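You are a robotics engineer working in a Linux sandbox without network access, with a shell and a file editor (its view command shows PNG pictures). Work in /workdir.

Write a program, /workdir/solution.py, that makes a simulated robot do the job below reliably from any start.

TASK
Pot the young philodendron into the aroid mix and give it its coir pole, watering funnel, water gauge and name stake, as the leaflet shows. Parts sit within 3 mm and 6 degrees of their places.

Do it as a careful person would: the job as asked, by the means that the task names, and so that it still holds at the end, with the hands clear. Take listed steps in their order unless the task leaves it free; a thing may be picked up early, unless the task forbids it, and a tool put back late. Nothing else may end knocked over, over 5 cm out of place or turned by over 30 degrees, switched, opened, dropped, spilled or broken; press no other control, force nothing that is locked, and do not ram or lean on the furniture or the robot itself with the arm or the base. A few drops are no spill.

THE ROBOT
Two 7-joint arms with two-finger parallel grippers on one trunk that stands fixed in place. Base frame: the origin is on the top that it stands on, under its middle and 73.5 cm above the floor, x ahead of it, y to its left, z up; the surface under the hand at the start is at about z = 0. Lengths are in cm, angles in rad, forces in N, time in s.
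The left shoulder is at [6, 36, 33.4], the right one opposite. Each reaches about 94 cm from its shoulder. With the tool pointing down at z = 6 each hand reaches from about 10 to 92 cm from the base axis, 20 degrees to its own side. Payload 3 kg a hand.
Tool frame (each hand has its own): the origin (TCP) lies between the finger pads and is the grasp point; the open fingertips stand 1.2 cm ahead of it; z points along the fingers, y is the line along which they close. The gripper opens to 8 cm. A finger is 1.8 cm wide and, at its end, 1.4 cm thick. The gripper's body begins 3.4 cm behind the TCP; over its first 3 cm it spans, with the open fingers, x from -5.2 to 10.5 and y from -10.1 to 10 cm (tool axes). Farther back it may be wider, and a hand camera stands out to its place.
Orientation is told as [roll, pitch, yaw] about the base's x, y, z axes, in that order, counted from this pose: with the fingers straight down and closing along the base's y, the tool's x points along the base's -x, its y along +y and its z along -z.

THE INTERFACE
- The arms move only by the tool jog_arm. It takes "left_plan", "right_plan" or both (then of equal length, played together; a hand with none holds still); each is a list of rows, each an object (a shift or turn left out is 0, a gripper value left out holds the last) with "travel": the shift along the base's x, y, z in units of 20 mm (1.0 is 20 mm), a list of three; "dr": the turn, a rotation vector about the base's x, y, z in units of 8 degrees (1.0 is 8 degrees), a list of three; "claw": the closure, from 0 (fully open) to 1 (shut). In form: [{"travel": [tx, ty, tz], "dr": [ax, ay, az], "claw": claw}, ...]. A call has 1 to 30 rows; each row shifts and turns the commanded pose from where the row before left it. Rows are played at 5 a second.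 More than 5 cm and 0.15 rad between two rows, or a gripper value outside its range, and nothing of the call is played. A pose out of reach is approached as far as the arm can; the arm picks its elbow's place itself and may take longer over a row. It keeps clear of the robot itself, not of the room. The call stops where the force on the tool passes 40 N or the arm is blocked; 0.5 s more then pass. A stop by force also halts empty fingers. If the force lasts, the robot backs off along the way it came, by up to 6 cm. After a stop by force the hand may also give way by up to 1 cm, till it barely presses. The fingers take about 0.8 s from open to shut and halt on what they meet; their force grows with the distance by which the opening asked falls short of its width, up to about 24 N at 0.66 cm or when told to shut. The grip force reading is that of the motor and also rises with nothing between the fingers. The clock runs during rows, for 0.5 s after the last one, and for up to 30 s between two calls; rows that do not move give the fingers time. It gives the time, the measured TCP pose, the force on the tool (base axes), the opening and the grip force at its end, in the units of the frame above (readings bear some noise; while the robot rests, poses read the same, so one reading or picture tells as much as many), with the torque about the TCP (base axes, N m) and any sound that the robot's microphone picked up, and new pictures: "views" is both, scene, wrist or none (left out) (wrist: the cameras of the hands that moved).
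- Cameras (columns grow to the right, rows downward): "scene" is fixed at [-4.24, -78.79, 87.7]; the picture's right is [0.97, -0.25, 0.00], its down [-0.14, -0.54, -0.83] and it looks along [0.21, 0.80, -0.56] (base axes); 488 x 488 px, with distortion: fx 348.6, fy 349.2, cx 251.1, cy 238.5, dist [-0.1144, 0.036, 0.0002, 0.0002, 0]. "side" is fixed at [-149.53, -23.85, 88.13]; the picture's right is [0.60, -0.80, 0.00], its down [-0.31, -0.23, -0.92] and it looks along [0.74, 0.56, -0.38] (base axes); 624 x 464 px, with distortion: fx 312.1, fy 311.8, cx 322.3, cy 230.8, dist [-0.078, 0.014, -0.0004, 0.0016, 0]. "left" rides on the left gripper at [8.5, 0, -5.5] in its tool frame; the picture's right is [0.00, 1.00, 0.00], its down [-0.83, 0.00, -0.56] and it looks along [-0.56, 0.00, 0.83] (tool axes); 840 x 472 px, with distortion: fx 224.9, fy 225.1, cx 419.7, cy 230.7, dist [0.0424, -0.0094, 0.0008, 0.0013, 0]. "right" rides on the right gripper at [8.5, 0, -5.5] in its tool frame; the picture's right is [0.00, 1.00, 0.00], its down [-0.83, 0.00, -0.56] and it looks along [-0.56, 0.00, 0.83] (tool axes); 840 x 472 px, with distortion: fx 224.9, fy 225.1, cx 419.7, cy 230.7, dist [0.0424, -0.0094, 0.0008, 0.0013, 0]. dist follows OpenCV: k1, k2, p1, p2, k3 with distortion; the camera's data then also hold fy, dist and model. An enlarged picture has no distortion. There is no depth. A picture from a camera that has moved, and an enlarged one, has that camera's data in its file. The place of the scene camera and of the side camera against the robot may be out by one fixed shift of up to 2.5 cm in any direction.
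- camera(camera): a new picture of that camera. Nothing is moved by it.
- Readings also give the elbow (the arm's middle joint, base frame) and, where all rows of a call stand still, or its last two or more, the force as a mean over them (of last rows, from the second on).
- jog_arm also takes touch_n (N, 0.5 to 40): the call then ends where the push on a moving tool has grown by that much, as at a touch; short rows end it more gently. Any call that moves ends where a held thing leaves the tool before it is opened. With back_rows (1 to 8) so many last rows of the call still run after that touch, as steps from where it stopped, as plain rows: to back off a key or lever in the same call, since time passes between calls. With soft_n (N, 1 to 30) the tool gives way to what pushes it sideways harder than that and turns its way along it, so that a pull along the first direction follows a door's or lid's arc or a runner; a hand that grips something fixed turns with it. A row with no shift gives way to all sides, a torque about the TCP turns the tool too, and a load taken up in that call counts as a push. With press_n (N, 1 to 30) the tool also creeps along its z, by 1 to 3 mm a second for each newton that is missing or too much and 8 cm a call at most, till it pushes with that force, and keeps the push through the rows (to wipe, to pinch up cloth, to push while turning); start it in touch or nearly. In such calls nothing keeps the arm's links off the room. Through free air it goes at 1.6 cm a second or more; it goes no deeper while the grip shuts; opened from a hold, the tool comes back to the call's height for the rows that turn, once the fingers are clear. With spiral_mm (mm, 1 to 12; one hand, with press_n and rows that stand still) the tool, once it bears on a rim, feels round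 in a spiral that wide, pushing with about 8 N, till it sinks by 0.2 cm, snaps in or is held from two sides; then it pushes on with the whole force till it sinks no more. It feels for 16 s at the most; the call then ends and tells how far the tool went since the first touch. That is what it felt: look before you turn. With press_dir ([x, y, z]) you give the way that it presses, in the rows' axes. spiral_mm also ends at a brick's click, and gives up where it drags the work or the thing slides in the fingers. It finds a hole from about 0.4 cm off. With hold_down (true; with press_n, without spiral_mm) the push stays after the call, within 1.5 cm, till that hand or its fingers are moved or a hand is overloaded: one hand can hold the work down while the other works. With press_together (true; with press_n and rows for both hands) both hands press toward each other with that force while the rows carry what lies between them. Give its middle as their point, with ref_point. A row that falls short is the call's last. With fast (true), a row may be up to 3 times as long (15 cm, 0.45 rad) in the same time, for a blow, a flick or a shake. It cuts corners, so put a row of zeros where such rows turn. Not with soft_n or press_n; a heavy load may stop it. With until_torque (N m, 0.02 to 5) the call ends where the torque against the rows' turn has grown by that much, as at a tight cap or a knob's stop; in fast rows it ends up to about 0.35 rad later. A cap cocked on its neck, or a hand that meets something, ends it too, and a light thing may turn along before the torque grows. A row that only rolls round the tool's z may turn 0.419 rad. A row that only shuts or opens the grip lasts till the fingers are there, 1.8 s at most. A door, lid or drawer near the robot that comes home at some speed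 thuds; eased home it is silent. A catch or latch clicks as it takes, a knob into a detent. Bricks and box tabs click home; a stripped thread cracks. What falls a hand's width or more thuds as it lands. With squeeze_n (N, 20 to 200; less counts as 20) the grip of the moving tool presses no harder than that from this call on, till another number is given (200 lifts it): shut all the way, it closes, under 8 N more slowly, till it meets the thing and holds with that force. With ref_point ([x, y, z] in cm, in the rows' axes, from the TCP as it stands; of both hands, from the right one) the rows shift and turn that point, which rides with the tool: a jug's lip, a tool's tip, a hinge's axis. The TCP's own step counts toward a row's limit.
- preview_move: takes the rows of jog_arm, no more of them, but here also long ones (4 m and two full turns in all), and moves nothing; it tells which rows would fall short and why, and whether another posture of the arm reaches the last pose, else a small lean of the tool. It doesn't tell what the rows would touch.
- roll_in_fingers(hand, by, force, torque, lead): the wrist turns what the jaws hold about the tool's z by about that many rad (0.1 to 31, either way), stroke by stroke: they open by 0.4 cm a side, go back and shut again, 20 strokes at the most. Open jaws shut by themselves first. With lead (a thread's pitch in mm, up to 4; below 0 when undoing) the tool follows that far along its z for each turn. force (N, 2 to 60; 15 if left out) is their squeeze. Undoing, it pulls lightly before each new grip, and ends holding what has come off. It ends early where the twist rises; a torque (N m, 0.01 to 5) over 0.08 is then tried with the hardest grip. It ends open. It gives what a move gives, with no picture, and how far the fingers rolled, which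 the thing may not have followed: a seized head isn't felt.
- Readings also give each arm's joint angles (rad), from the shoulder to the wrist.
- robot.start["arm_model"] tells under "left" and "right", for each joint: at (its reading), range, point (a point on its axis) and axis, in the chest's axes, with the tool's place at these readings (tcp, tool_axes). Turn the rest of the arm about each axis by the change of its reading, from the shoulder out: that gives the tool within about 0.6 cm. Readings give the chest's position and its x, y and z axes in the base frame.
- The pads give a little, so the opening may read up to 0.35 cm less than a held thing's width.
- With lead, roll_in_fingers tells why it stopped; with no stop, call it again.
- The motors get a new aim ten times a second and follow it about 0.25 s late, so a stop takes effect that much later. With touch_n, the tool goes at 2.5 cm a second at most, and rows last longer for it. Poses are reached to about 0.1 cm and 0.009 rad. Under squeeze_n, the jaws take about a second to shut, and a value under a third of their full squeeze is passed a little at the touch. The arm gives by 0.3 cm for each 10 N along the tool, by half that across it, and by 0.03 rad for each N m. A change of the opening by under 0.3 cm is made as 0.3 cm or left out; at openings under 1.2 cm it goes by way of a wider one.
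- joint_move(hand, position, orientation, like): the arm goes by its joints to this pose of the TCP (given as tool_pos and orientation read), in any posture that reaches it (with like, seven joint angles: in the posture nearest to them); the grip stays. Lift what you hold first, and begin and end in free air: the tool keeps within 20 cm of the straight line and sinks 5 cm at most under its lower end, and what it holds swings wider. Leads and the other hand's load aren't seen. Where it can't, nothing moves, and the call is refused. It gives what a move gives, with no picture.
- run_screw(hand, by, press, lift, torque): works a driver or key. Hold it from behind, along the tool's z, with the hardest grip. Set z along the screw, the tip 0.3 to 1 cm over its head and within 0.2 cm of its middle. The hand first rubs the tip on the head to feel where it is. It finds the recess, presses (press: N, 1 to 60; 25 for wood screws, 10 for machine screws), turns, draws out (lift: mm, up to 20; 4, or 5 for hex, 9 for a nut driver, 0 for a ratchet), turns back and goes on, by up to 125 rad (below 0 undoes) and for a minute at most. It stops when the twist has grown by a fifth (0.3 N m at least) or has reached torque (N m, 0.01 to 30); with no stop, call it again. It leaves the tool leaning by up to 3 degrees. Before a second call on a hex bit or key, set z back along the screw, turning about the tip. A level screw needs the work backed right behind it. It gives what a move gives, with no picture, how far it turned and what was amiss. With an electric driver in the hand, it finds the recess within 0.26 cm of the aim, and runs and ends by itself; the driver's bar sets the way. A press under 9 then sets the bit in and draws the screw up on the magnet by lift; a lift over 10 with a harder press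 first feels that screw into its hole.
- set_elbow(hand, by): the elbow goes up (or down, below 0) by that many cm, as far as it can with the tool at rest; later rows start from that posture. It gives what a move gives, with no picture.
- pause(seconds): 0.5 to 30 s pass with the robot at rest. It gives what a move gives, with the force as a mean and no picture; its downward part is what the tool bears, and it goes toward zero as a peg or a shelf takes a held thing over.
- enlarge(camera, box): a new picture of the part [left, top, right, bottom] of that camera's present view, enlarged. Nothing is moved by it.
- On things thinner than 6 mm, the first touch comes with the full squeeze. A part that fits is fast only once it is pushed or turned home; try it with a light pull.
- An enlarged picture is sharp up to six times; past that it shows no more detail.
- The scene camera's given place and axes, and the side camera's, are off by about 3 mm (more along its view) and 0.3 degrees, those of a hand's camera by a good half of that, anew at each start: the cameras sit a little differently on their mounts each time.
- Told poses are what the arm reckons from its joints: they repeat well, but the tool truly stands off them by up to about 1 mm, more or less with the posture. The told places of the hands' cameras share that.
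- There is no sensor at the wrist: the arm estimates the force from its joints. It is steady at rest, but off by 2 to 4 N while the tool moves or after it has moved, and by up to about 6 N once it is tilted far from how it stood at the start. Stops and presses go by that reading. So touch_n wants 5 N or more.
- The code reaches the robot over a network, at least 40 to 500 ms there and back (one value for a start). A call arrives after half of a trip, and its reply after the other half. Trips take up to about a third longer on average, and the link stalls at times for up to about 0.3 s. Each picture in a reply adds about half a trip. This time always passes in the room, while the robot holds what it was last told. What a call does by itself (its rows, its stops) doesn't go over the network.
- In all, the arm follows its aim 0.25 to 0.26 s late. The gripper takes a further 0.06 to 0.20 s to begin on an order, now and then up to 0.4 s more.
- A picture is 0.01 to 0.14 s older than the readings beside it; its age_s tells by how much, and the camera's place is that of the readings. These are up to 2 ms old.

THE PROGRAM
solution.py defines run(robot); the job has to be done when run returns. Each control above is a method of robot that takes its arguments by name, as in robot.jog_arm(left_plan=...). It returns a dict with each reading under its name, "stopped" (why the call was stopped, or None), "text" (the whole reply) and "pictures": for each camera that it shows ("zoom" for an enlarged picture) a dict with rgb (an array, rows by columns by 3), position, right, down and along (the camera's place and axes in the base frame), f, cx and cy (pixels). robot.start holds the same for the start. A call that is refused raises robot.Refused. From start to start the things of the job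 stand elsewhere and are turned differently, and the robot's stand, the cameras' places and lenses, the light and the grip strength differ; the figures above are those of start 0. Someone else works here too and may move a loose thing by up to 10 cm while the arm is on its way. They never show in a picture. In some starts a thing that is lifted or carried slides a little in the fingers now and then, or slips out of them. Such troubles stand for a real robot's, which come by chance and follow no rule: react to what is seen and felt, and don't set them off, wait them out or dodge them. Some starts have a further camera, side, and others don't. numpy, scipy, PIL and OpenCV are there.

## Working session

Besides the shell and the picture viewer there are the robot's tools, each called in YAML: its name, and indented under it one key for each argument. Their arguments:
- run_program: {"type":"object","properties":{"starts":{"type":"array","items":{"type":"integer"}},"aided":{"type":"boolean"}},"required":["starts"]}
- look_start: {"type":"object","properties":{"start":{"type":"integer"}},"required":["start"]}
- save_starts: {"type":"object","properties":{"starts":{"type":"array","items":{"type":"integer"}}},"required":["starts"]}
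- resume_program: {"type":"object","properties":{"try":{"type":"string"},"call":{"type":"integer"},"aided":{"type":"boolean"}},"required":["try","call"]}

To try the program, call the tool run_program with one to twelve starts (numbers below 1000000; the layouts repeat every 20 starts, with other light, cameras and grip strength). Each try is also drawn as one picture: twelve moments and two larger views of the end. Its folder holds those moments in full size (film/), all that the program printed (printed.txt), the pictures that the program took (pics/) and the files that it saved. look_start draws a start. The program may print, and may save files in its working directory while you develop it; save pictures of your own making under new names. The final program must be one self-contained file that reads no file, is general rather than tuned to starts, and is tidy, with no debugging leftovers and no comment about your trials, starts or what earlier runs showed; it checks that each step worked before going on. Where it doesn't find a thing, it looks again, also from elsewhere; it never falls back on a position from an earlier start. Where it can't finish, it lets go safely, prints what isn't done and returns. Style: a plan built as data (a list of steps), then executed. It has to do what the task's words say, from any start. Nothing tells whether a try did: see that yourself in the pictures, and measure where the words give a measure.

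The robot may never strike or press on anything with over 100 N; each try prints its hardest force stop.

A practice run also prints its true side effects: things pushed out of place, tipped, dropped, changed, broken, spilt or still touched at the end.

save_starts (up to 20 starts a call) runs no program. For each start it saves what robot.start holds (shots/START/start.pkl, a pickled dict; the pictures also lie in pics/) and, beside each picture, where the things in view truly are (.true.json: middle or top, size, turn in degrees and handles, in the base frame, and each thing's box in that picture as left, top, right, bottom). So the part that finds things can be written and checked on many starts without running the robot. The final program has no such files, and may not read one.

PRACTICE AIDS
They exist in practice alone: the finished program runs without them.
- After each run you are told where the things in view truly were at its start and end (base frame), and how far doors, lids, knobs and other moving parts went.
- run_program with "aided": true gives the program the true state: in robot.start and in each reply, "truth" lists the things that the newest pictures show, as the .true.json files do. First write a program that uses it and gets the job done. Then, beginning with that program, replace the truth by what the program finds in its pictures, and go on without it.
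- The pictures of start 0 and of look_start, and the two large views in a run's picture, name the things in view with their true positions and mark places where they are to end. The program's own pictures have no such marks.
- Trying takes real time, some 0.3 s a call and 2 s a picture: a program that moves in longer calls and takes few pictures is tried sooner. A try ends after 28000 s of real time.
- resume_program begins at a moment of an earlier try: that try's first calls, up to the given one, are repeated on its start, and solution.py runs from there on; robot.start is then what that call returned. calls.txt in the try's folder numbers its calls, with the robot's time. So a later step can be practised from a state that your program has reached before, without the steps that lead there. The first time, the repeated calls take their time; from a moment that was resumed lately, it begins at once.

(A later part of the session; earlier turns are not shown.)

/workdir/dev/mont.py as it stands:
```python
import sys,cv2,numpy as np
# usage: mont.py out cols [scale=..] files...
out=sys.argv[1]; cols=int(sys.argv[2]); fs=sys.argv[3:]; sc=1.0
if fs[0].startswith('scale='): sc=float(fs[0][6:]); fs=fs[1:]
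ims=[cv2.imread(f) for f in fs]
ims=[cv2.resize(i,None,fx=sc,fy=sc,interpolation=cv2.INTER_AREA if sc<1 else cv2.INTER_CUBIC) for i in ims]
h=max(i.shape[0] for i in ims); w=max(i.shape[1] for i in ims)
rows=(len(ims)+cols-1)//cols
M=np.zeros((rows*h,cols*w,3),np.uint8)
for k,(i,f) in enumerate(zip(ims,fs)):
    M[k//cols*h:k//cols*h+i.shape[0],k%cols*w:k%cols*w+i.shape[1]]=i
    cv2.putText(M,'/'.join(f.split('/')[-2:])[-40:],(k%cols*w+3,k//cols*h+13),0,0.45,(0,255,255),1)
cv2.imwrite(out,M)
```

```bash
cd /workdir; cat dev/src/7_job.py dev/src/x_spy.py
```

```text
# ---------------------------------------------------------------- doing the steps

class Job:
    """Carries out the steps of the plan and checks each of them."""

    TRIES = 2

    def __init__(self, robot):
        self.scout = Scout(robot)
        self.bench = self.scout.bench

    def do(self, step):
        base = [thing for thing in [self.bench.planter] + self.bench.fitted if thing.shape is step.base][-1]
        seat = Seat(base, step.offset, step.depth)
        for _ in range(self.TRIES):
            try:
                return self.fit(self.scout.find(step.shape), seat)
            except Trouble as trouble:
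                print(f'{step.title}: {trouble}')
                self.let_go()
        raise Trouble(f'{step.title} did not work')

    def choose(self, things, seat):
        """The thing to take, the hand for it and its grasp."""
        options = [(0.1 * apart(thing.at, seat.at) + 10 * thing.fallen
                    + 3 * (hand.outward * (thing.middle[1] - self.bench.planter.at[1, 3]) < 0), thing, hand)
                   for thing in things for hand in self.scout.hands]
        best, least = None, np.inf
        for bother, thing, hand in sorted(options, key=lambda option: option[0]):
            grasp = bother + 2 < least and self.bench.grasp(hand, thing, seat)
            if grasp and bother + grasp.cost < least:
                best, least = (thing, hand, grasp), bother + grasp.cost
        if not best:
            raise Trouble('no hand can take it there')
        return best

    def fit(self, things, seat):
        thing, hand, grasp = self.choose(things, seat)
        self.scout.travel(hand, backed(grasp.pick, HOVER))
        self.take(hand, thing, grasp)
        hand.move(raised(hand.aim, 3.5), 1.0)
        hand.check_load()
        hand.load.at = pose(yaw=-grasp.grip.twist * DEG) @ hand.load.at
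        self.put(hand, grasp, seat)
        part = self.leave(hand, grasp, seat)
        for _ in range(4):
            if part.shape.is_round or abs(heading(inverse(seat.at) @ part.at)) < 2.5 * DEG:
                break
            grasp = grasp._replace(pick=hand.arm.stance(part.at @ grasp.hold, grasp.place))
            self.take(hand, part, grasp)
            turn = pose(yaw=heading(inverse(part.at) @ seat.at))
            hand.move(hand.arm.stance(part.at @ turn @ inverse(hand.load.at), grasp.place), 0.1)
            part = self.leave(hand, grasp, seat)

    def take(self, hand, thing, grasp):
        """Comes to a thing along the fingers, looking on the way, and grips it."""
        def pick():
            return hand.arm.stance(thing.at @ grasp.hold, grasp.pick)

        hand.open(grasp.grip.opening)
        for back in (HOVER / 2, 0, 0):
            if not self.scout.sight(hand, thing, doubt(thing.shape)):
                raise Trouble('it is no longer where it was')
            if np.linalg.norm(pick()[:3] - grasp.pick[:3]) > 0.8:
                raise Trouble('it has been moved')
            hand.move(backed(pick(), back), 1.0, touch_n=8)
        hand.grip(thing, grasp)
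        self.bench.remove(thing)

    def place(self, hand, grasp, seat):
        """The stance that brings the load, as it now sits in the fingers, onto a seat."""
        goal = seat.at
        if hand.load.shape.is_round:
            goal = goal @ pose(yaw=heading(inverse(goal) @ tool_poses(grasp.place)[0] @ hand.load.at))
        return hand.arm.stance(goal @ inverse(hand.load.at), grasp.place)

    def put(self, hand, grasp, seat):
        """Carries the load over a seat, looks at both and lowers it home."""
        over = raised(self.place(hand, grasp, seat), seat.depth + 2.5)
        if seat.base.shape is POLE:
            over[:2] += 3.5 * np.array([math.cos(over[5]), math.sin(over[5])])
        for _ in range(3):
            self.scout.travel(hand, over)
            hand.check_load()
            if not self.scout.sight(hand, seat.base, doubt(seat.base.shape)):
                raise Trouble(f'the {seat.base.shape.name} is not where it was')
            hand.see_load()
            home = self.place(hand, grasp, seat)
            hand.move(raised(home, seat.depth + 2.5), 1.0)
            if self.lower(hand, home, seat.depth):
                return
            hand.move(raised(home, seat.depth + 2.5), 0.8)
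        raise Trouble('it does not go home')

    def lower(self, hand, home, depth):
        """Lowers the load till it bears; where that is on the rim, it tries the next most likely spot."""
        spots = np.mgrid[-0.45:0.46:0.03, -0.45:0.46:0.03].reshape(2, -1).T
        chance = np.exp(-0.5 * (spots ** 2).sum(1) / 0.13 ** 2)
        for _ in range(7):
            above = home + np.r_[spots[chance.argmax()], depth + 0.6, 0, 0, 0]
            hand.move(above, 1.0)
            hand.trim(above)
            hand.glide(raised(hand.aim, -depth - 0.9), 0.15, touch_n=6)
            if 0.25 < hand.stance[2] - home[2] < depth - 0.5:
                hand.glide(raised(hand.aim, home[2] - hand.stance[2] - 0.4), 0.1, touch_n=9)
            hand.check_load()
            if hand.stance[2] - home[2] < 0.45:
                return True
            chance *= 1 - np.exp(-0.5 * ((spots - (hand.stance - home)[:2]) ** 2).sum(1) / 0.09 ** 2)
        return False

    def leave(self, hand, grasp, seat):
        """Lets go of the load, draws back and looks how it sits."""
        part = Thing(hand.load.shape, hand.tool @ hand.load.at, seat)
        hand.release(grasp.grip.release)
        hand.move(backed(hand.aim, HOVER), 1.0)
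        if not self.scout.sight(hand, part, doubt(part.shape, 0.3, 0.1, 0.03)):
            raise Trouble('it did not stay in its place')
        self.bench.fitted.append(part)
        return part

    def let_go(self):
        for hand in self.scout.hands:
            if hand.stance[2] < 28:
                hand.load = None
                hand.glide(backed(hand.aim, HOVER), 1.0)


def run(robot):
    job = Job(robot)
    left = list(PLAN)
    try:
        job.scout.find_planter()
        while left:
            job.do(left[0])
            left.pop(0)
    except (Trouble, robot.Refused) as trouble:
        print(f'Stopped: {trouble}. Not done: {", ".join(step.title for step in left)}.')
    for hand in job.scout.hands:
        job.scout.park(hand)


# ================================================================ DEV ONLY
import pickle, time, traceback
NAMES = {'planter': ('planter', (0, 0, 5.5)), 'philodendron': ('philodendron', (-0.33, -1.83, 7.6)),
         'water gauge': ('gauge', (0, 0, 3.9)), 'name stake': ('stake', (0, 0, 3.55)),
         'pole section': ('pole', (0, 0, 4.5)), 'funnel': ('funnel', (0, 0, 2.4)), 'board': ('board', (0, 0, 0.9))}
LOG = open('log.txt', 'w')
def log(*a):
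    print('[%d p%d]' % (SPY.calls, SPY.n), *a, file=LOG, flush=True)
np.set_printoptions(precision=2, suppress=True, linewidth=200)


class Spy:
    def __init__(self, robot):
        self.robot = robot; self.start = robot.start; self.Refused = robot.Refused
        self.truth = list(robot.start.get('truth', [])); self.tag = ''; self.n = 0; self.last = robot.start; self.calls = 0
        self.hands = {}
    def __getattr__(self, name):
        def call(**kw):
            out = getattr(self.robot, name)(**kw)
            self.calls += 1
            side = 'left' if 'left_plan' in kw or kw.get('hand') == 'left' else 'right'
            if name in ('jog_arm', 'joint_move'):
                log(name[:3], side[0], len(kw.get(side + '_plan', [])), np.array(out[side + '_tool_pos']), (np.array(out[side + '_orientation']) / DEG).round(1), 'e', np.array(out[side + '_tool_pos']) - self.hands[side].aim[:3], 'w', out[side + '_gripper_width'], 'F', out[side + '_force'], (out.get('stopped') or '')[:75])
            for line in out['text'].split('\n'):
                if line.startswith('heard'): log('   >>', line[:150])
            if 'left_tool_pos' in out: self.last = out
            if out.get('pictures'):
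                self.truth = out.get('truth', [])
                for c, pic in out['pictures'].items():
                    self.n += 1
                    f = 'd%03d_%s' % (self.n, self.tag)
                    cv2.imwrite(f + '.png', pic['rgb'][..., ::-1])
                    meta = {k: v for k, v in pic.items() if k != 'rgb'}
                    h = self.hands.get(kw.get('camera'))
                    pickle.dump(dict(meta=meta, truth=self.truth, side=kw.get('camera'), box=kw.get('box'),
                                     hand=h and dict(mount=h.mount, correction=h.correction, board_colour=h.board_colour, load=h.load and (h.load.shape.name, h.load.at)),
                                     bench=self.bench.planter and [(t.shape.name, t.at, t.seat and t.seat.depth, t in self.bench.fitted) for t in self.bench.things() + [self.bench.board] if t],
                                     reading={k: v for k, v in self.last.items() if k not in ('pictures', 'truth', 'arm_model')}), open(f + '.pkl', 'wb'))
            return out
        return call
    def error(self, shape, at):
        if shape.name not in NAMES or not self.truth: return ''
        key, c = NAMES[shape.name]
        centre = moved(at, np.array([c]))[0]
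        found = [t for t in self.truth if key in t['name']]
        if not found: return 'no truth'
        t = min(found, key=lambda t: np.linalg.norm(centre - t['centre']))
        return 'err %s tilt %.1f/%s' % (centre - t['centre'], tilt(at) / DEG, t['tilt']) + ('' if shape.is_round else ' yaw %.1f/%s' % (heading(at) / DEG, t['yaw']))


def wrap(owner, name, before=None, after=None):
    old = getattr(owner, name) if not isinstance(owner, dict) else owner[name]
    def new(*a, **k):
        if before: before(*a, **k)
        t0 = time.process_time()
        out = old(*a, **k)
        if after: after(out, time.process_time() - t0, *a, **k)
        return out
    if isinstance(owner, dict): owner[name] = new
    else: setattr(owner, name, new)


def tag(text): SPY.tag = text
def short(shape): return NAMES.get(shape.name, (shape.name.split()[-1],))[0]
wrap(Scout, '__init__', after=lambda o, t, s, r: (SPY.hands.update({h.side: h for h in s.hands}), setattr(SPY, 'bench', s.bench)))
wrap(Scout, 'look_down', before=lambda s, h, *a: tag('survey_' + h.side))
wrap(Hand, 'calibrate', before=lambda h: tag('pads_' + h.side), after=lambda o, t, h: (tag('survey_' + h.side), log('calibrated', h.calibrated, h.correction[:3, 3])))
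wrap(Scout, 'find_planter', after=lambda o, t, s: log('planter', SPY.error(PLANTER, s.bench.planter.at), 'board', SPY.error(BOARD, s.bench.board.at)))
wrap(Scout, 'take_stock', after=lambda o, t, s, *a: log('stock %.1fs' % t, *['\n      %s %s %s' % (short(x.shape), x.middle, SPY.error(x.shape, x.at)) for x in s.bench.loose]))
wrap(Scout, 'sight', before=lambda s, h, th, *a, **k: tag(('base_' if h.load else 'sight_') + short(th.shape)), after=lambda o, t, s, h, th, *a, **k: log('SIGHT', short(th.shape), o, th.at[:3, 3], SPY.error(th.shape, th.at)))
wrap(globals(), 'confirm', after=lambda o, t, v, sh, *a, **k: log('    confirm', sh.name, '%.2f' % o[0], o[1][:3, 3], 'tilt %.0f' % (tilt(o[1]) / DEG)))
wrap(globals(), 'locate_held', after=lambda o, t, v, sh, at, *a, **k: log('    held fit %.2f' % o[0], 'foot', (o[1] - at)[:3, 3], 'swing %.1f' % (tilt(inverse(at) @ o[1]) / DEG), 'before', SPY.error(sh, v.hand.tool @ at)))
wrap(Hand, 'see_load', before=lambda h, *a, **k: tag('held_' + short(h.load.shape)), after=lambda o, t, h, *a, **k: h.load and log('HELD', SPY.error(h.load.shape, h.tool @ h.load.at)))
wrap(Job, 'lower', before=lambda j, h, *a: setattr(SPY, 'c0', SPY.calls), after=lambda o, t, j, h, home, d: log('LOWER', short(h.load.shape), o, 'calls', SPY.calls - SPY.c0, (h.stance - home)[:3]))
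wrap(Bench, 'grasp', after=lambda o, t, b, h, th, seat, *a, **k: log('GRASP %.1fs' % t, h.side, short(th.shape), o and (th.shape.grips.index(o.grip), o.pick[:3], (o.pick[3:] / DEG).round(), o.place[:3], (o.place[3:] / DEG).round())))
_print = print
def print(*a, **k):
    if 'file' not in k: log('PRINT', *a); a = ('[%d p%d]' % (SPY.calls, SPY.n),) + a
    _print(*a, **k)
_run = run
def run(robot):
    global SPY
    SPY = Spy(robot)
    try: _run(SPY)
    finally: print('t', SPY.last['time'], 'cpu %.0f' % time.process_time())
```

```bash
cd /workdir; ls runs | tail -20; ls runs/019_start0 | head -30; ls start0/pics; cat dev/fake.py; cat dev/t_plan.py
```

```text
012_start0
012_start5
013_start16
014_start16
014_start3
015_start1
015_start2
015_start3
015_start4
015_start6
015_start7
016_start2
017_start2
018_start2
019_start0
019_start1
019_start3
019_start4
019_start5
019_start6
calls.txt
d001_pads_left.pkl
d001_pads_left.png
d002_survey_left.pkl
d002_survey_left.png
d003_survey_left.pkl
d003_survey_left.png
d004_sight_philodendron.pkl
d004_sight_philodendron.png
d005_sight_philodendron.pkl
d005_sight_philodendron.png
d006_sight_philodendron.pkl
d006_sight_philodendron.png
d007_base_planter.pkl
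d007_base_planter.png
d008_held_philodendron.pkl
d008_held_philodendron.png
d009_sight_philodendron.pkl
d009_sight_philodendron.png
d010_survey_left.pkl
d010_survey_left.png
d011_sight_gauge.pkl
d011_sight_gauge.png
d012_sight_gauge.pkl
d012_sight_gauge.png
d013_sight_gauge.pkl
d013_sight_gauge.png
d014_base_planter.pkl
d014_base_planter.png
d015_held_gauge.pkl
000_left.json
000_left.png
000_right.json
000_right.png
000_scene.json
000_scene.png
000_side.json
000_side.png
import pickle, json, time, sys, glob, os, numpy as np
for f in sorted(glob.glob('/workdir/dev/src/[1-9]_*.py')): exec(compile(open(f).read(),f,'exec'))
np.set_printoptions(precision=1, suppress=True, linewidth=160)
NAMES = {'planter': ('planter', (0, 0, 5.5)), 'philodendron': ('philodendron', (-0.33, -1.83, 7.6)),
         'water gauge': ('gauge', (0, 0, 3.9)), 'name stake': ('stake', (0, 0, 3.55)),
         'pole section': ('pole', (0, 0, 4.5)), 'funnel': ('funnel', (0, 0, 2.4))}
LAY=pickle.load(open('/workdir/dev/layouts.pkl','rb'))
class Fake:
    class Refused(Exception): pass
def truth(s,shape):
    key,c=NAMES[shape.name]; out=[]
    for t in LAY[s]:
        if key in t['name']:
            at=pose(*t['centre'],yaw=t['yaw']*DEG*(not shape.is_round))@pose(*(-np.array(c))); out.append(at)
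    return out
def make(s):
    f=Fake(); f.start=pickle.load(open(f'/workdir/shots/{s}/start.pkl','rb'))
    job=Job(f); b=job.bench
    if not truth(s,PLANTER): return None
    b.planter=Thing(PLANTER,truth(s,PLANTER)[0]); x,y=b.planter.at[:2,3]
    b.board=Thing(BOARD,pose(x+1.2,y,.9,yaw=-90*DEG))
    b.loose=[Thing(S,a) for S in (PLANT,GAUGE,POLE,FUNNEL) for a in truth(s,S)]
    h=Thing(HOLDER,pose(x+8,y+30,.9,yaw=-90*DEG)); seat=Seat(h,*IN_HOLDER)
    b.loose+=[h,Thing(REST,pose(x-5,y+30,.9)),Thing(STAKE,seat.at,seat)]
    return job
exec(open('/workdir/dev/fake.py').read())
for s in map(int, sys.argv[1:]):
    job=make(s)
    if not job: continue
    b=job.bench; out=f'{s:2d} '; t0=time.time()
    for step in PLAN:
        base=[t for t in [b.planter]+b.fitted if t.shape is step.base][-1]; seat=Seat(base,step.offset,step.depth)
        c=[t for t in b.loose if t.shape is step.shape]
        if c:
            try:
                th,h,g=job.choose(c,seat)
                ga=[b.clearance(*h.balls(x[None],w)[:2],th)[0] for x,w in ((g.pick,g.grip.opening),(g.place,g.grip.release))]
                out+=' %s p%d %d>%d c%.1f,%.1f |'%(h.side[0],round(g.pick[4]/DEG),round(g.pick[5]/DEG),round(g.place[5]/DEG),*np.minimum(ga,9))
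            except Trouble: out+=' NONE |'; th=c[0]
            b.remove(th)
        else: out+=' - |'
        b.fitted.append(Thing(step.shape,seat.at,seat))
    print(out,'%.0fs'%(time.time()-t0),flush=True)
```

View /workdir/start0/pics/000_scene.png

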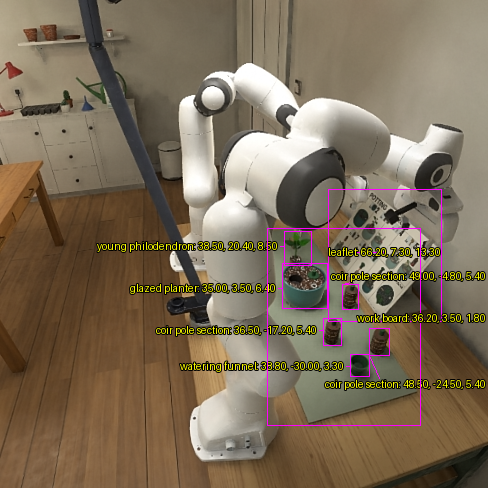

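```bash
cd /workdir; for s in 0 1 4 5 6; do echo "== $s"; grep -E "LOWER|HELD|held fit|PRINT" runs/019_start$s/log.txt | cut -c1-170; done
```

```text
== 0
[36 p8]     held fit 0.50 foot [-0.2   0.   -0.02] swing 0.3 before err [0.11 0.14 0.  ] tilt 0.1/1 yaw -89.7/-89.0
[36 p8] HELD err [-0.04  0.1  -0.01] tilt 0.4/1 yaw -89.7/-89.0
[41 p8] LOWER philodendron True calls 4 [ 0.03 -0.02 -0.02]
[71 p15]     held fit 0.78 foot [0.   0.   0.01] swing 0.1 before err [ 0.04 -0.    0.03] tilt 0.3/1
[71 p15] HELD err [ 0.04 -0.01  0.02] tilt 0.2/1
[76 p15] LOWER gauge True calls 4 [ 0.01 -0.01 -0.07]
[106 p22]     held fit 0.80 foot [0.2  0.   0.01] swing 0.7 before err [ 0.   -0.08 -0.02] tilt 0.2/0 yaw -89.8/-90.0
[106 p22] HELD err [ 0.   -0.08 -0.02] tilt 0.2/0 yaw -89.8/-90.0
[135 p22] LOWER stake False calls 28 [ 0.1  -0.26  2.92]
[143 p24]     held fit 0.77 foot [0.21 0.   0.02] swing 0.8 before err [ 0.03 -0.09 -0.06] tilt 0.1/0 yaw -90.0/-90.0
[143 p24] HELD err [ 0.03 -0.09 -0.06] tilt 0.1/0 yaw -90.0/-90.0
[148 p24] LOWER stake True calls 4 [-0.03  0.06 -0.08]
[183 p32]     held fit 0.59 foot [0.   0.   0.05] swing 0.0 before err [-0.06  0.03 -0.04] tilt 0.3/0
[183 p32] HELD err [-0.07  0.02 -0.09] tilt 0.2/0
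[212 p32] LOWER pole False calls 28 [-0.08  0.11  1.66]
[220 p34]     held fit 0.60 foot [0.03 0.   0.01] swing 0.3 before err [-0.07  0.02 -0.09] tilt 0.4/0
[220 p34] HELD err [-0.08  0.02 -0.09] tilt 0.1/0
[225 p34] LOWER pole True calls 4 [-0.02  0.03 -0.1 ]
[254 p41]     held fit 0.34 foot [-0.15  0.    1.31] swing 2.3 before err [0.07 0.06 1.96] tilt 0.6/2
[254 p41] HELD err [-0.17 -0.08  0.64] tilt 1.8/2
[265 p41] LOWER pole True calls 10 [-0.03 -0.1   0.38]
[293 p48]     held fit 0.54 foot [0.04 0.   0.06] swing 0.5 before err [-0.04  0.11 -0.07] tilt 0.1/1
[293 p48] HELD err [-0.06  0.11 -0.12] tilt 0.5/1
[298 p48] LOWER pole True calls 4 [ 0.04  0.02 -0.21]
[312 p50] PRINT funnel on the pole: the left hand was stopped: stopped in row 4 (left hand): the force on the tool passed its limit at 40 N (the readings are from after t
[315 p50] PRINT funnel on the pole: the right hand was stopped: it fell short of its goal
[315 p50] PRINT Stopped: funnel on the pole did not work. Not done: funnel on the pole.
[317 p50] PRINT t 582.8 cpu 44
== 1
[35 p8]     held fit 0.49 foot [-0.12  0.   -0.  ] swing 0.3 before err [ 0.02  0.16 -0.08] tilt 0.2/1 yaw -90.2/-90.0
[35 p8] HELD err [-0.06  0.14 -0.09] tilt 0.4/1 yaw -90.2/-90.0
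[40 p8] LOWER philodendron True calls 4 [-0.02 -0.03 -0.05]
[70 p15]     held fit 0.74 foot [0.02 0.   0.01] swing 0.2 before err [-0.01 -0.01 -0.09] tilt 0.1/0
[70 p15] HELD err [-0.02 -0.01 -0.1 ] tilt 0.2/0
[75 p15] LOWER gauge True calls 4 [ 0.04 -0.04 -0.06]
[104 p22]     held fit 0.81 foot [0.16 0.   0.01] swing 0.7 before err [-0.08 -0.06  0.  ] tilt 0.3/1 yaw -90.2/-91.0
[104 p22] HELD err [-0.08 -0.06  0.  ] tilt 0.3/1 yaw -90.2/-91.0
[109 p22] LOWER stake True calls 4 [ 0.02  0.   -0.03]
[143 p30]     held fit 0.55 foot [ 0.07  0.   -0.01] swing 0.5 before err [-0.09 -0.03 -0.09] tilt 0.0/0
[143 p30] HELD err [-0.11 -0.04 -0.07] tilt 0.5/0
[148 p30] LOWER pole True calls 4 [ 0.03 -0.02 -0.03]
[177 p37]     held fit 0.55 foot [ 0.07  0.   -0.04] swing 0.2 before err [ 0.02  0.02 -0.19] tilt 0.0/0
[177 p37] HELD err [-0.02  0.06 -0.14] tilt 0.2/0
[182 p37] LOWER pole True calls 4 [ 0.04  0.04 -0.07]
[211 p44]     held fit 0.55 foot [0.05 0.   0.03] swing 0.7 before err [-0.05 -0.   -0.03] tilt 1.3/1
[211 p44] HELD err [-0.05 -0.   -0.05] tilt 1.8/1
[216 p44] LOWER pole True calls 4 [ 0.   -0.02 -0.07]
[246 p51]     held fit 0.79 foot [0.07 0.   0.01] swing 0.1 before err [ 0.03 -0.   -0.08] tilt 1.0/1
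[246 p51] HELD err [-0.02  0.01 -0.06] tilt 1.1/1
[251 p51] LOWER funnel True calls 4 [ 0.05  0.04 -0.03]
[257 p52] PRINT t 420.6 cpu 45
== 4
[34 p8]     held fit 0.56 foot [-0.17  0.   -0.05] swing 0.3 before err [ 0.15  0.09 -0.07] tilt 0.2/1 yaw -90.4/-91.0
[34 p8] HELD err [ 0.02  0.05 -0.04] tilt 0.5/1 yaw -90.4/-91.0
[39 p8] LOWER philodendron True calls 4 [ 0.01 -0.07 -0.04]
[70 p15]     held fit 0.83 foot [-0.01  0.   -0.01] swing 0.1 before err [ 0.06  0.02 -0.09] tilt 0.3/0
[70 p15] HELD err [ 0.07  0.02 -0.08] tilt 0.2/0
[75 p15] LOWER gauge True calls 4 [ 0.02 -0.02 -0.09]
[105 p22]     held fit 0.78 foot [0.2  0.   0.06] swing 1.1 before err [ 0.06 -0.07  0.01] tilt 0.2/0 yaw -90.1/-90.0
[105 p22] HELD err [ 0.06 -0.07  0.01] tilt 0.2/0 yaw -90.1/-90.0
[110 p22] LOWER stake True calls 4 [ 0.02  0.02 -0.07]
[145 p30]     held fit 0.52 foot [-0.01  0.    0.05] swing 0.6 before err [-0.01  0.01 -0.05] tilt 0.2/0
[145 p30] HELD err [ 0.03  0.03 -0.1 ] tilt 0.8/0
[150 p30] LOWER pole True calls 4 [ 0.05 -0.   -0.11]
[178 p37]     held fit 0.57 foot [0.01 0.   0.05] swing 0.1 before err [ 0.01 -0.03 -0.02] tilt 0.3/0
[178 p37] HELD err [ 0.   -0.04 -0.07] tilt 0.2/0
[183 p37] LOWER pole True calls 4 [-0.02 -0.   -0.1 ]
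[212 p44]     held fit 0.57 foot [0.02 0.   0.02] swing 0.3 before err [-0.01 -0.   -0.09] tilt 0.6/1
[212 p44] HELD err [-0.02 -0.01 -0.1 ] tilt 0.9/1
[217 p44] LOWER pole True calls 4 [ 0.08  0.08 -0.11]
[246 p51]     held fit 0.77 foot [0.06 0.   0.01] swing 0.2 before err [-0.01 -0.03 -0.06] tilt 0.9/1
[246 p51] HELD err [-0.06 -0.03 -0.05] tilt 1.1/1
[251 p51] LOWER funnel True calls 4 [ 0.05 -0.02 -0.02]
[257 p52] PRINT t 437.1 cpu 46
== 5
[35 p8]     held fit 0.49 foot [-0.16  0.   -0.05] swing 0.3 before err [-0.05  0.25 -0.06] tilt 0.2/3 yaw -89.9/-90.0
[35 p8] HELD err [-0.17  0.21 -0.06] tilt 0.5/3 yaw -90.0/-90.0
[40 p8] LOWER philodendron True calls 4 [-0.07  0.    0.  ]
[71 p15]     held fit 0.79 foot [ 0.04  0.   -0.  ] swing 0.1 before err [-0.   -0.11 -0.06] tilt 0.3/1
[71 p15] HELD err [-0.01 -0.08 -0.04] tilt 0.3/1
[76 p15] LOWER gauge True calls 4 [-0.01 -0.04 -0.06]
[106 p22]     held fit 0.72 foot [ 0.16  0.   -0.05] swing 1.2 before err [ 0.04 -0.2   0.01] tilt 0.1/0 yaw -90.2/-90.0
[106 p22] HELD err [ 0.04 -0.2   0.01] tilt 0.1/0 yaw -90.2/-90.0
[111 p22] LOWER stake True calls 4 [ 0.03 -0.07 -0.03]
[148 p30]     held fit 0.55 foot [-0.01  0.   -0.01] swing 0.1 before err [ 0.01 -0.09 -0.03] tilt 0.2/0
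[148 p30] HELD err [ 0.01 -0.09 -0.03] tilt 0.3/0
[153 p30] LOWER pole True calls 4 [-0.02 -0.02 -0.02]
[183 p37]     held fit 0.55 foot [-0.05  0.    0.03] swing 0.0 before err [-0.09  0.07 -0.08] tilt 0.5/0
[183 p37] HELD err [-0.06  0.05 -0.13] tilt 0.5/0
[188 p37] LOWER pole True calls 4 [ 0.01  0.02 -0.17]
[217 p44]     held fit 0.64 foot [0.09 0.   0.08] swing 0.0 before err [ 0.06  0.02 -0.04] tilt 0.7/1
[217 p44] HELD err [-0.06  0.02 -0.04] tilt 0.8/1
[222 p44] LOWER pole True calls 4 [ 0.07  0.   -0.06]
[236 p47] PRINT funnel on the pole: it is no longer where it was
[262 p53]     held fit 0.93 foot [0.04 0.   0.1 ] swing 0.2 before err [ 0.08 -0.05 -0.  ] tilt 0.5/0
[262 p53] HELD err [ 0.02 -0.08 -0.1 ] tilt 0.7/0
[267 p53] LOWER funnel True calls 4 [ 0.02 -0.01 -0.13]
[274 p54] PRINT t 462.9 cpu 50
== 6
[19 p4] PRINT plant in its pocket: it is no longer where it was
[47 p10]     held fit 0.43 foot [-0.07  0.    0.02] swing 1.2 before err [ 0.03 -0.04 -0.02] tilt 0.1/0 yaw -90.2/-88.0
[47 p10] HELD err [ 0.11 -0.01  0.01] tilt 1.1/0 yaw -90.2/-88.0
[52 p10] LOWER philodendron True calls 4 [ 0.02 -0.09 -0.05]
[83 p17]     held fit 0.73 foot [ 0.02  0.   -0.02] swing 0.0 before err [ 0.02 -0.03 -0.02] tilt 0.3/0
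[83 p17] HELD err [ 0.   -0.03 -0.  ] tilt 0.3/0
[88 p17] LOWER gauge True calls 4 [ 0.07 -0.06 -0.07]
[118 p24]     held fit 0.77 foot [ 0.15  0.   -0.02] swing 0.3 before err [-0.02 -0.04  0.04] tilt 0.1/0 yaw -90.2/-91.0
[118 p24] HELD err [-0.02 -0.04  0.04] tilt 0.1/0 yaw -90.2/-91.0
[131 p24] LOWER stake True calls 12 [ 0.02  0.06 -0.02]
[165 p32]     held fit 0.52 foot [0.05 0.   0.06] swing 0.1 before err [ 0.03 -0.   -0.04] tilt 0.1/0
[165 p32] HELD err [-0.01 -0.03 -0.09] tilt 0.1/0
[178 p32] LOWER pole True calls 12 [ 0.03 -0.05 -0.09]
[207 p39]     held fit 0.60 foot [-0.    0.    0.01] swing 0.2 before err [ 0.03 -0.01 -0.03] tilt 0.3/0
[207 p39] HELD err [ 0.02 -0.02 -0.04] tilt 0.5/0
[212 p39] LOWER pole True calls 4 [ 0.02  0.11 -0.13]
[241 p46]     held fit 0.63 foot [0.02 0.   0.05] swing 0.1 before err [ 0.05 -0.06 -0.04] tilt 0.7/1
[241 p46] HELD err [ 0.01 -0.07 -0.07] tilt 0.6/1
[246 p46] LOWER pole True calls 4 [ 0.02  0.08 -0.11]
[278 p53]     held fit 0.97 foot [-0.03  0.   -0.05] swing 0.2 before err [-0.01 -0.03 -0.09] tilt 0.0/0
[278 p53] HELD err [ 0.01 -0.03 -0.04] tilt 0.2/0
[283 p53] LOWER funnel True calls 4 [ 0.02 -0.02 -0.13]
[290 p54] PRINT t 478.0 cpu 49
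```

```bash
cd /workdir; grep -n "" runs/019_start0/log.txt | sed -n '/GRASP.*stake/,/GRASP.*pole/p' | grep -v confirm | cut -c1-190 | head -90
```

```text
166:[85 p17] GRASP 0.2s left stake (0, array([42.95, 33.8 ,  7.49]), array([-0., 45., 90.]), array([36.16,  8.45, 12.75]), array([-0., 45., 90.]))
167:[85 p17] GRASP 0.2s right stake None
168:[86 p17] jog l 18 [42.99 38.12 30.04] [-0.2 45.2 89.9] e [0.04 0.08 0.04] w 7.99 F [0.5, -1.1, -0.6] 
169:[87 p17] jog l 8 [42.98 38.11 11.72] [-0.2 45.2 89.8] e [ 0.03  0.07 -0.02] w 7.99 F [-0.4, -1.0, -0.3] 
170:[88 p17] jog l 2 [42.98 38.11 11.73] [-0.2 45.2 89.8] e [ 0.03  0.07 -0.01] w 2.41 F [-0.7, -1.0, -0.3] 
173:[90 p18] SIGHT stake True [43.31 33.4   1.29] err [ 0.21 -0.1  -0.06] tilt 0.0/2 yaw -89.9/-90.0
174:[91 p18] jog l 6 [43.36 35.92  9.67] [-0.2 45.2 89.8] e [0.05 0.1  0.06] w 2.41 F [-0.5, -0.5, 0.2] 
177:[93 p19] SIGHT stake True [43.32 33.56  1.29] err [ 0.22  0.06 -0.06] tilt 0.0/2 yaw -89.2/-90.0
178:[94 p19] jog l 5 [43.35 33.93  7.56] [-0.1 45.2 90.9] e [0.03 0.07 0.07] w 2.41 F [-0.3, -1.9, -0.3] 
181:[96 p20] SIGHT stake True [43.29 33.46  1.29] err [ 0.19 -0.04 -0.06] tilt 0.0/2 yaw -90.2/-90.0
182:[97 p20] jog l 1 [43.32 33.86  7.52] [-0.1 45.2 89.8] e [0.03 0.1  0.03] w 2.41 F [-1.4, -1.5, -1.0] 
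183:[98 p20] jog l 4 [43.17 33.83  7.52] [ 0.7 45.2 90.4] e [-0.12  0.07  0.03] w 0.41 F [-4.0, -1.1, 1.1] 
184:[99 p20] jog l 6 [43.28 33.89 11.05] [ 0.1 45.2 90. ] e [-0.01  0.13  0.06] w 0.41 F [0.2, -0.6, -0.6] 
185:[100 p20] jog l 6 [43.27 33.82 19.74] [ 0.2 45.2 90. ] e [-0.02  0.06  0.02] w 0.41 F [-0.2, -1.6, -1.2] 
186:[101 p20] jog l 14 [36.08  8.67 19.76] [ 0.1 45.2 90. ] e [-0.08  0.12  0.04] w 0.41 F [0.2, -1.2, -0.9] 
187:[102 p20] jog l 1 [36.1   8.72 18.21] [ 0.2 45.3 90.5] e [-0.06  0.17 -0.01] w 0.41 F [-0.1, -1.7, -0.8] 
190:[104 p21] SIGHT planter True [35.07  3.4   0.97] err [ 0.07 -0.1   0.07] tilt 0.0/0 yaw -90.1/-90.0
191:[106 p22]     held fit 0.80 foot [0.2  0.   0.01] swing 0.7 before err [ 0.   -0.08 -0.02] tilt 0.2/0 yaw -89.8/-90.0
192:[106 p22] HELD err [ 0.   -0.08 -0.02] tilt 0.2/0 yaw -89.8/-90.0
193:[107 p22] jog l 1 [36.28  8.66 18.27] [ 0.1 45.3 90.4] e [-0.    0.17  0.02] w 0.41 F [-0.3, -2.7, -0.8] 
194:[108 p22] jog l 4 [36.27  8.62 16.44] [ 0.2 45.3 90.4] e [-0.01  0.13  0.09] w 0.41 F [-0.2, -0.8, -0.5] 
195:[110 p22] jog l 1 [36.25  8.47 16.27] [-0.5 45.4 89.4] e [-0.05  0.1   0.02] w 0.41 F [-0.8, -1.4, -0.6] 
196:[111 p22] jog l 28 [36.22  8.52 15.59] [-0.5 45.4 89.4] e [-0.08  0.15  3.19] w 0.41 F [-1.1, -1.1, 1.2] stopped in row 8 (left hand): the force on the tool changed by as much as w
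197:[112 p22] jog l 1 [36.44  8.45 16.39] [ 0.2 45.3 89.9] e [ 0.07 -0.01  0.04] w 0.41 F [-0.3, -1.9, -2.1] 
198:[114 p22] jog l 1 [36.41  8.43 16.37] [ 0.  44.8 90.3] e [ 0.08 -0.06  0.03] w 0.41 F [-0.9, -1.0, -1.5] 
199:[115 p22] jog l 28 [36.37  8.45 15.73] [ 0.  44.8 90.3] e [ 0.04 -0.04  3.24] w 0.41 F [0.4, -1.6, -0.2] stopped in row 7 (left hand): the force on the tool changed by as much as w
200:[116 p22] jog l 1 [36.32  8.58 16.33] [-0.5 45.4 89.4] e [-0.02 -0.03 -0.02] w 0.41 F [0.0, -1.2, -1.1] 
201:[118 p22] jog l 1 [36.31  8.65 16.38] [ 0.  45.3 90. ] e [-0.07  0.   -0.01] w 0.41 F [-0.6, -0.7, -0.4] 
202:[119 p22] jog l 28 [36.3   8.62 15.62] [ 0.  45.3 90.1] e [-0.08 -0.03  3.08] w 0.41 F [-0.7, -1.1, 1.0] stopped in row 9 (left hand): the force on the tool changed by as much as w
203:[120 p22] jog l 1 [36.23  8.37 16.33] [ 0.  45.3 90. ] e [ 0.01 -0.   -0.02] w 0.41 F [-0.1, -1.5, -1.8] 
204:[122 p22] jog l 1 [36.24  8.37 16.32] [ 0.  45.3 90.1] e [ 0.03 -0.01 -0.06] w 0.41 F [0.1, -1.6, -1.3] 
205:[123 p22] jog l 28 [36.22  8.4  15.68] [ 0.  45.3 90.1] e [0.01 0.02 3.15] w 0.41 F [-0.2, -1.6, -0.3] stopped in row 7 (left hand): the force on the tool changed by as much as w
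206:[124 p22] jog l 1 [36.53  8.53 16.35] [-0.2 44.9 89.5] e [ 0.07 -0.02  0.  ] w 0.41 F [0.0, -1.2, -0.8] 
207:[126 p22] jog l 1 [36.44  8.54 16.41] [ 0.  45.3 90. ] e [ 0.02 -0.05  0.04] w 0.41 F [0.0, -1.8, -0.4] 
208:[127 p22] jog l 28 [36.46  8.53 15.71] [ 0.  45.3 90.1] e [ 0.04 -0.06  3.19] w 0.41 F [-0.4, -1.3, 0.0] stopped in row 7 (left hand): the force on the tool changed by as much as w
209:[128 p22] jog l 1 [36.12  8.62 16.42] [-0.1 45.3 90. ] e [0.02 0.04 0.07] w 0.41 F [1.1, 0.2, -1.1] 
210:[130 p22] jog l 1 [36.09  8.51 16.27] [ 0.  45.3 90.1] e [ 0.01 -0.03 -0.03] w 0.41 F [1.0, -1.3, -2.0] 
211:[131 p22] jog l 28 [36.11  8.56 15.6 ] [ 0.  45.3 90. ] e [0.03 0.02 3.15] w 0.41 F [0.0, -1.4, -0.8] stopped in row 8 (left hand): the force on the tool changed by as much as w
212:[132 p22] jog l 1 [36.28  8.36 16.36] [-0.9 45.  89.4] e [-0.06  0.05  0.01] w 0.41 F [-0.2, -0.9, -0.5] 
213:[134 p22] jog l 1 [36.37  8.26 16.32] [ 0.  45.3 89.5] e [-0.04  0.   -0.03] w 0.41 F [0.3, -0.9, -0.8] 
214:[135 p22] jog l 28 [36.38  8.23 15.72] [ 0.  45.3 89.6] e [-0.03 -0.03  3.22] w 0.41 F [-0.2, -0.6, -0.4] stopped in row 8 (left hand): the force on the tool changed by as much as w
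215:[135 p22] LOWER stake False calls 28 [ 0.1  -0.26  2.92]
216:[136 p22] jog l 6 [36.23  8.49 18.24] [ 0.  45.3 90.1] e [-0.05 -0.   -0.01] w 0.41 F [0.6, -1.8, -0.9] 
217:[137 p22] jog l 5 [36.25  8.5  22.7 ] [ 0.  45.3 90.1] e [-0.03  0.01 -0.05] w 0.41 F [-0.1, -0.7, -1.2] 
218:[138 p22] jog l 1 [36.15  8.51 22.69] [ 0.  45.3 90.1] e [-0.01 -0.04 -0.06] w 0.41 F [0.5, -1.5, -1.0] 
219:[139 p22] jog l 5 [36.14  8.5  18.2 ] [ 0.  45.3 90.1] e [-0.02 -0.05 -0.02] w 0.41 F [0.5, -2.0, 0.3] 
222:[141 p23] SIGHT planter True [35.06  3.41  0.98] err [ 0.06 -0.09  0.08] tilt 0.0/0 yaw -90.1/-90.0
223:[143 p24]     held fit 0.77 foot [0.21 0.   0.02] swing 0.8 before err [ 0.03 -0.09 -0.06] tilt 0.1/0 yaw -90.0/-90.0
224:[143 p24] HELD err [ 0.03 -0.09 -0.06] tilt 0.1/0 yaw -90.0/-90.0
225:[144 p24] jog l 1 [36.26  8.49 18.24] [ 0.  45.3 90.1] e [-0.01 -0.02 -0.01] w 0.41 F [0.1, -0.9, 0.6] 
226:[145 p24] jog l 4 [36.22  8.48 16.35] [ 0.  45.3 90.1] e [-0.05 -0.03 -0.  ] w 0.41 F [-0.5, -1.5, 0.0] 
227:[147 p24] jog l 1 [36.24  8.58 16.34] [ 0.  45.3 90.1] e [-0.08  0.05 -0.01] w 0.41 F [-1.1, -2.2, -0.2] 
228:[148 p24] jog l 28 [36.24  8.57 12.72] [ 0.1 45.3 90.1] e [-0.08  0.04  0.22] w 0.41 F [-2.3, -0.5, 1.2] stopped in row 27 (left hand): the force on the tool changed by as much as 
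229:[148 p24] LOWER stake True calls 4 [-0.03  0.06 -0.08]
230:[149 p24] jog l 2 [36.24  8.57 12.71] [ 0.1 45.3 90.1] e [ 0.    0.   -0.01] w 1.63 F [-1.6, -0.7, 0.5] 
231:[150 p24] jog l 9 [36.29 12.85 16.97] [ 0.1 45.3 90.1] e [0.04 0.01 0.03] w 1.63 F [-1.2, -1.3, -1.0] 
234:[152 p25] SIGHT stake True [36.36  8.02  6.47] err [ 0.11 -0.13 -0.08] tilt 1.3/0 yaw -89.9/-90.0
235:[153 p25] jog l 9 [36.26 12.81 38.04] [ 0.  45.2 90.1] e [ 0.01 -0.03  0.04] w 1.63 F [-1.4, -2.2, -0.5] 
236:[154 p25] jog l 24 [38.08 48.   38.02] [-0.1 -0.5 -0.2] e [0.08 0.   0.02] w 1.63 F [-0.8, -1.0, 1.1] 
237:[155 p25] jog r 12 [ 46.01 -19.5   37.97] [ 0.1 34.4  0.3] e [-0.05  0.09 -0.03] w 7.99 F [2.5, -0.7, 1.1] 
238:[156 p25] jog r 5 [ 46.07 -19.57  29.91] [ 0.2 34.5  0.3] e [ 0.01  0.02 -0.09] w 7.99 F [2.1, 0.4, 2.3] 
239:[157 p25] jog r 2 [ 46.07 -19.57  29.93] [ 0.2 34.4  0.3] e [ 0.01  0.02 -0.07] w 5.99 F [1.9, 0.2, 2.2] 
240:[159 p26] calibrated True [-0.11  0.17  0.06]
241:[160 p26] jog r 2 [ 46.07 -19.58  29.93] [ 0.2 34.4  0.3] e [ 0.01  0.01 -0.07] w 7.99 F [1.9, 0.4, 2.3] 
246:[162 p27] stock 1.2s 
247:      pole [48.98 -4.77  5.32] err [-0.02  0.03 -0.01] tilt 0.0/0 
248:      pole [ 36.52 -17.17   5.32] err [ 0.02  0.03 -0.01] tilt 0.0/0 
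249:      pole [ 48.47 -24.42   5.32] err [-0.03  0.08 -0.01] tilt 0.0/0 
250:      funnel [ 38.81 -29.91   3.29] err [ 0.01  0.09 -0.01] tilt 0.0/0 
251:      block [29.95 33.46  2.17]  
252:      holder [42.95 33.5   2.17] 
253:[162 p27] GRASP 2.3s right pole (0, array([48.98, -4.77,  7.09]), array([ 0., 15., 15.]), array([38.46,  3.41, 16.18]), array([-0., 15., 30.]))
```

```bash
cd /workdir; awk -F'[[ ]' '$2>=236 && $2<=268' runs/019_start0/log.txt | grep -v confirm | cut -c1-170; python dev/mont.py view/a.png 2 runs/019_start0/d041_held_pole.png runs/019_start0/d048_held_pole.png runs/019_start0/d022_held_stake.png runs/019_start0/d020_sight_stake.png
```

```text
[236 p36] jog r 8 [ 37.43 -16.62  13.04] [-0.1 10.1 30. ] e [0.01 0.02 0.04] w 7.99 F [0.4, 0.0, 1.9] 
[237 p36] jog r 2 [ 37.42 -16.61  13.05] [-0.1 10.1 30. ] e [-0.    0.03  0.05] w 6.85 F [0.6, 0.1, 1.9] 
[239 p37] SIGHT pole True [ 36.56 -17.17   0.89] err [ 0.06  0.03 -0.01] tilt 0.0/0
[240 p37] jog r 5 [ 37.03 -16.89  10.08] [-0.1 10.1 30. ] e [0.02 0.02 0.03] w 6.85 F [0.6, 0.0, 1.8] 
[242 p38] SIGHT pole True [ 36.55 -17.17   0.87] err [ 0.05  0.03 -0.03] tilt 0.0/0
[243 p38] jog r 6 [ 36.63 -17.13   7.11] [-0.1 10.1 30. ] e [0.08 0.04 0.04] w 6.85 F [0.8, 0.0, 1.2] 
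[245 p39] SIGHT pole True [ 36.59 -17.19   0.87] err [ 0.09  0.01 -0.03] tilt 0.0/0
[246 p39] jog r 1 [ 36.63 -17.12   7.12] [-0.1 10.1 30. ] e [0.04 0.07 0.05] w 6.85 F [0.5, 0.0, 1.3] 
[247 p39] jog r 4 [ 36.63 -17.13   7.06] [-0.1 10.1 30. ] e [ 0.04  0.06 -0.01] w 4.11 F [0.7, 0.1, 0.6] 
[248 p39] jog r 6 [ 36.59 -17.16  10.59] [-0.1 10.1 30.1] e [0.   0.03 0.02] w 4.03 F [0.7, 0.1, -0.8] 
[249 p39] jog r 10 [ 36.59 -17.19  27.75] [-0.1 10.  30.1] e [ 0.   -0.    0.03] w 4.03 F [0.8, 0.4, -1.3] 
[250 p39] jog r 13 [41.54  5.31 27.69] [ 0.2 10.6 30.1] e [ 0.02  0.01 -0.03] w 4.03 F [0.1, -1.4, 0.6] 
[252 p40] SIGHT pole True [38.35  3.56  9.98] err [-0.02  0.06  0.08] tilt 0.4/0
[254 p41]     held fit 0.34 foot [-0.15  0.    1.31] swing 2.3 before err [0.07 0.06 1.96] tilt 0.6/2
[254 p41] HELD err [-0.17 -0.08  0.64] tilt 1.8/2
[255 p41] jog r 6 [38.8   3.76 29.01] [ 0.2 12.8 30. ] e [-0.05 -0.04 -0.03] w 4.03 F [1.6, 0.5, -1.2] 
[256 p41] jog r 4 [38.86  3.82 27.15] [ 0.2 12.8 30. ] e [0.01 0.02 0.01] w 4.03 F [1.4, -0.8, 0.7] 
[258 p41] jog r 1 [38.87  3.82 27.17] [ 0.2 12.8 30. ] e [0.03 0.05 0.08] w 4.03 F [1.6, -0.6, 0.5] 
[259 p41] jog r 22 [38.87  3.86 25.06] [ 0.2 12.8 30. ] e [0.03 0.09 0.87] w 4.07 F [1.2, -0.7, 1.9] stopped in row 19 (right hand): the force on the tool changed by as m
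[260 p41] jog r 12 [38.89  3.84 25.01] [ 0.3 12.8 30. ] e [ 0.02 -0.02  0.87] w 4.07 F [1.1, -0.3, 0.6] stopped in row 7 (right hand): the force on the tool changed by as
[261 p41] jog r 5 [38.77  3.67 27.19] [-0.5 12.8 29.4] e [-0.02 -0.04  0.05] w 4.07 F [1.1, 0.0, -1.4] 
[263 p41] jog r 1 [38.78  3.64 27.15] [ 0.3 12.8 30. ] e [-0.04 -0.11  0.06] w 4.07 F [1.6, 0.0, -0.8] 
[264 p41] jog r 22 [38.83  3.75 24.97] [ 0.3 12.7 30. ] e [ 0.01 -0.    0.78] w 4.07 F [0.4, -0.2, 1.6] stopped in row 19 (right hand): the force on the tool changed by a
[265 p41] jog r 11 [38.82  3.7  24.92] [ 0.3 12.8 30. ] e [-0.01 -0.05  0.78] w 4.07 F [0.5, -0.3, 0.0] stopped in row 7 (right hand): the force on the tool changed by as
[265 p41] LOWER pole True calls 10 [-0.03 -0.1   0.38]
[266 p41] jog r 2 [38.83  3.7  24.93] [ 0.3 12.8 30. ] e [0.01 0.   0.01] w 5.55 F [0.8, -0.1, 0.3] 
[267 p41] jog r 8 [39.97  4.34 30.82] [ 0.3 12.8 30. ] e [-0.01  0.    0.05] w 5.55 F [0.0, -0.2, -2.1] 
```

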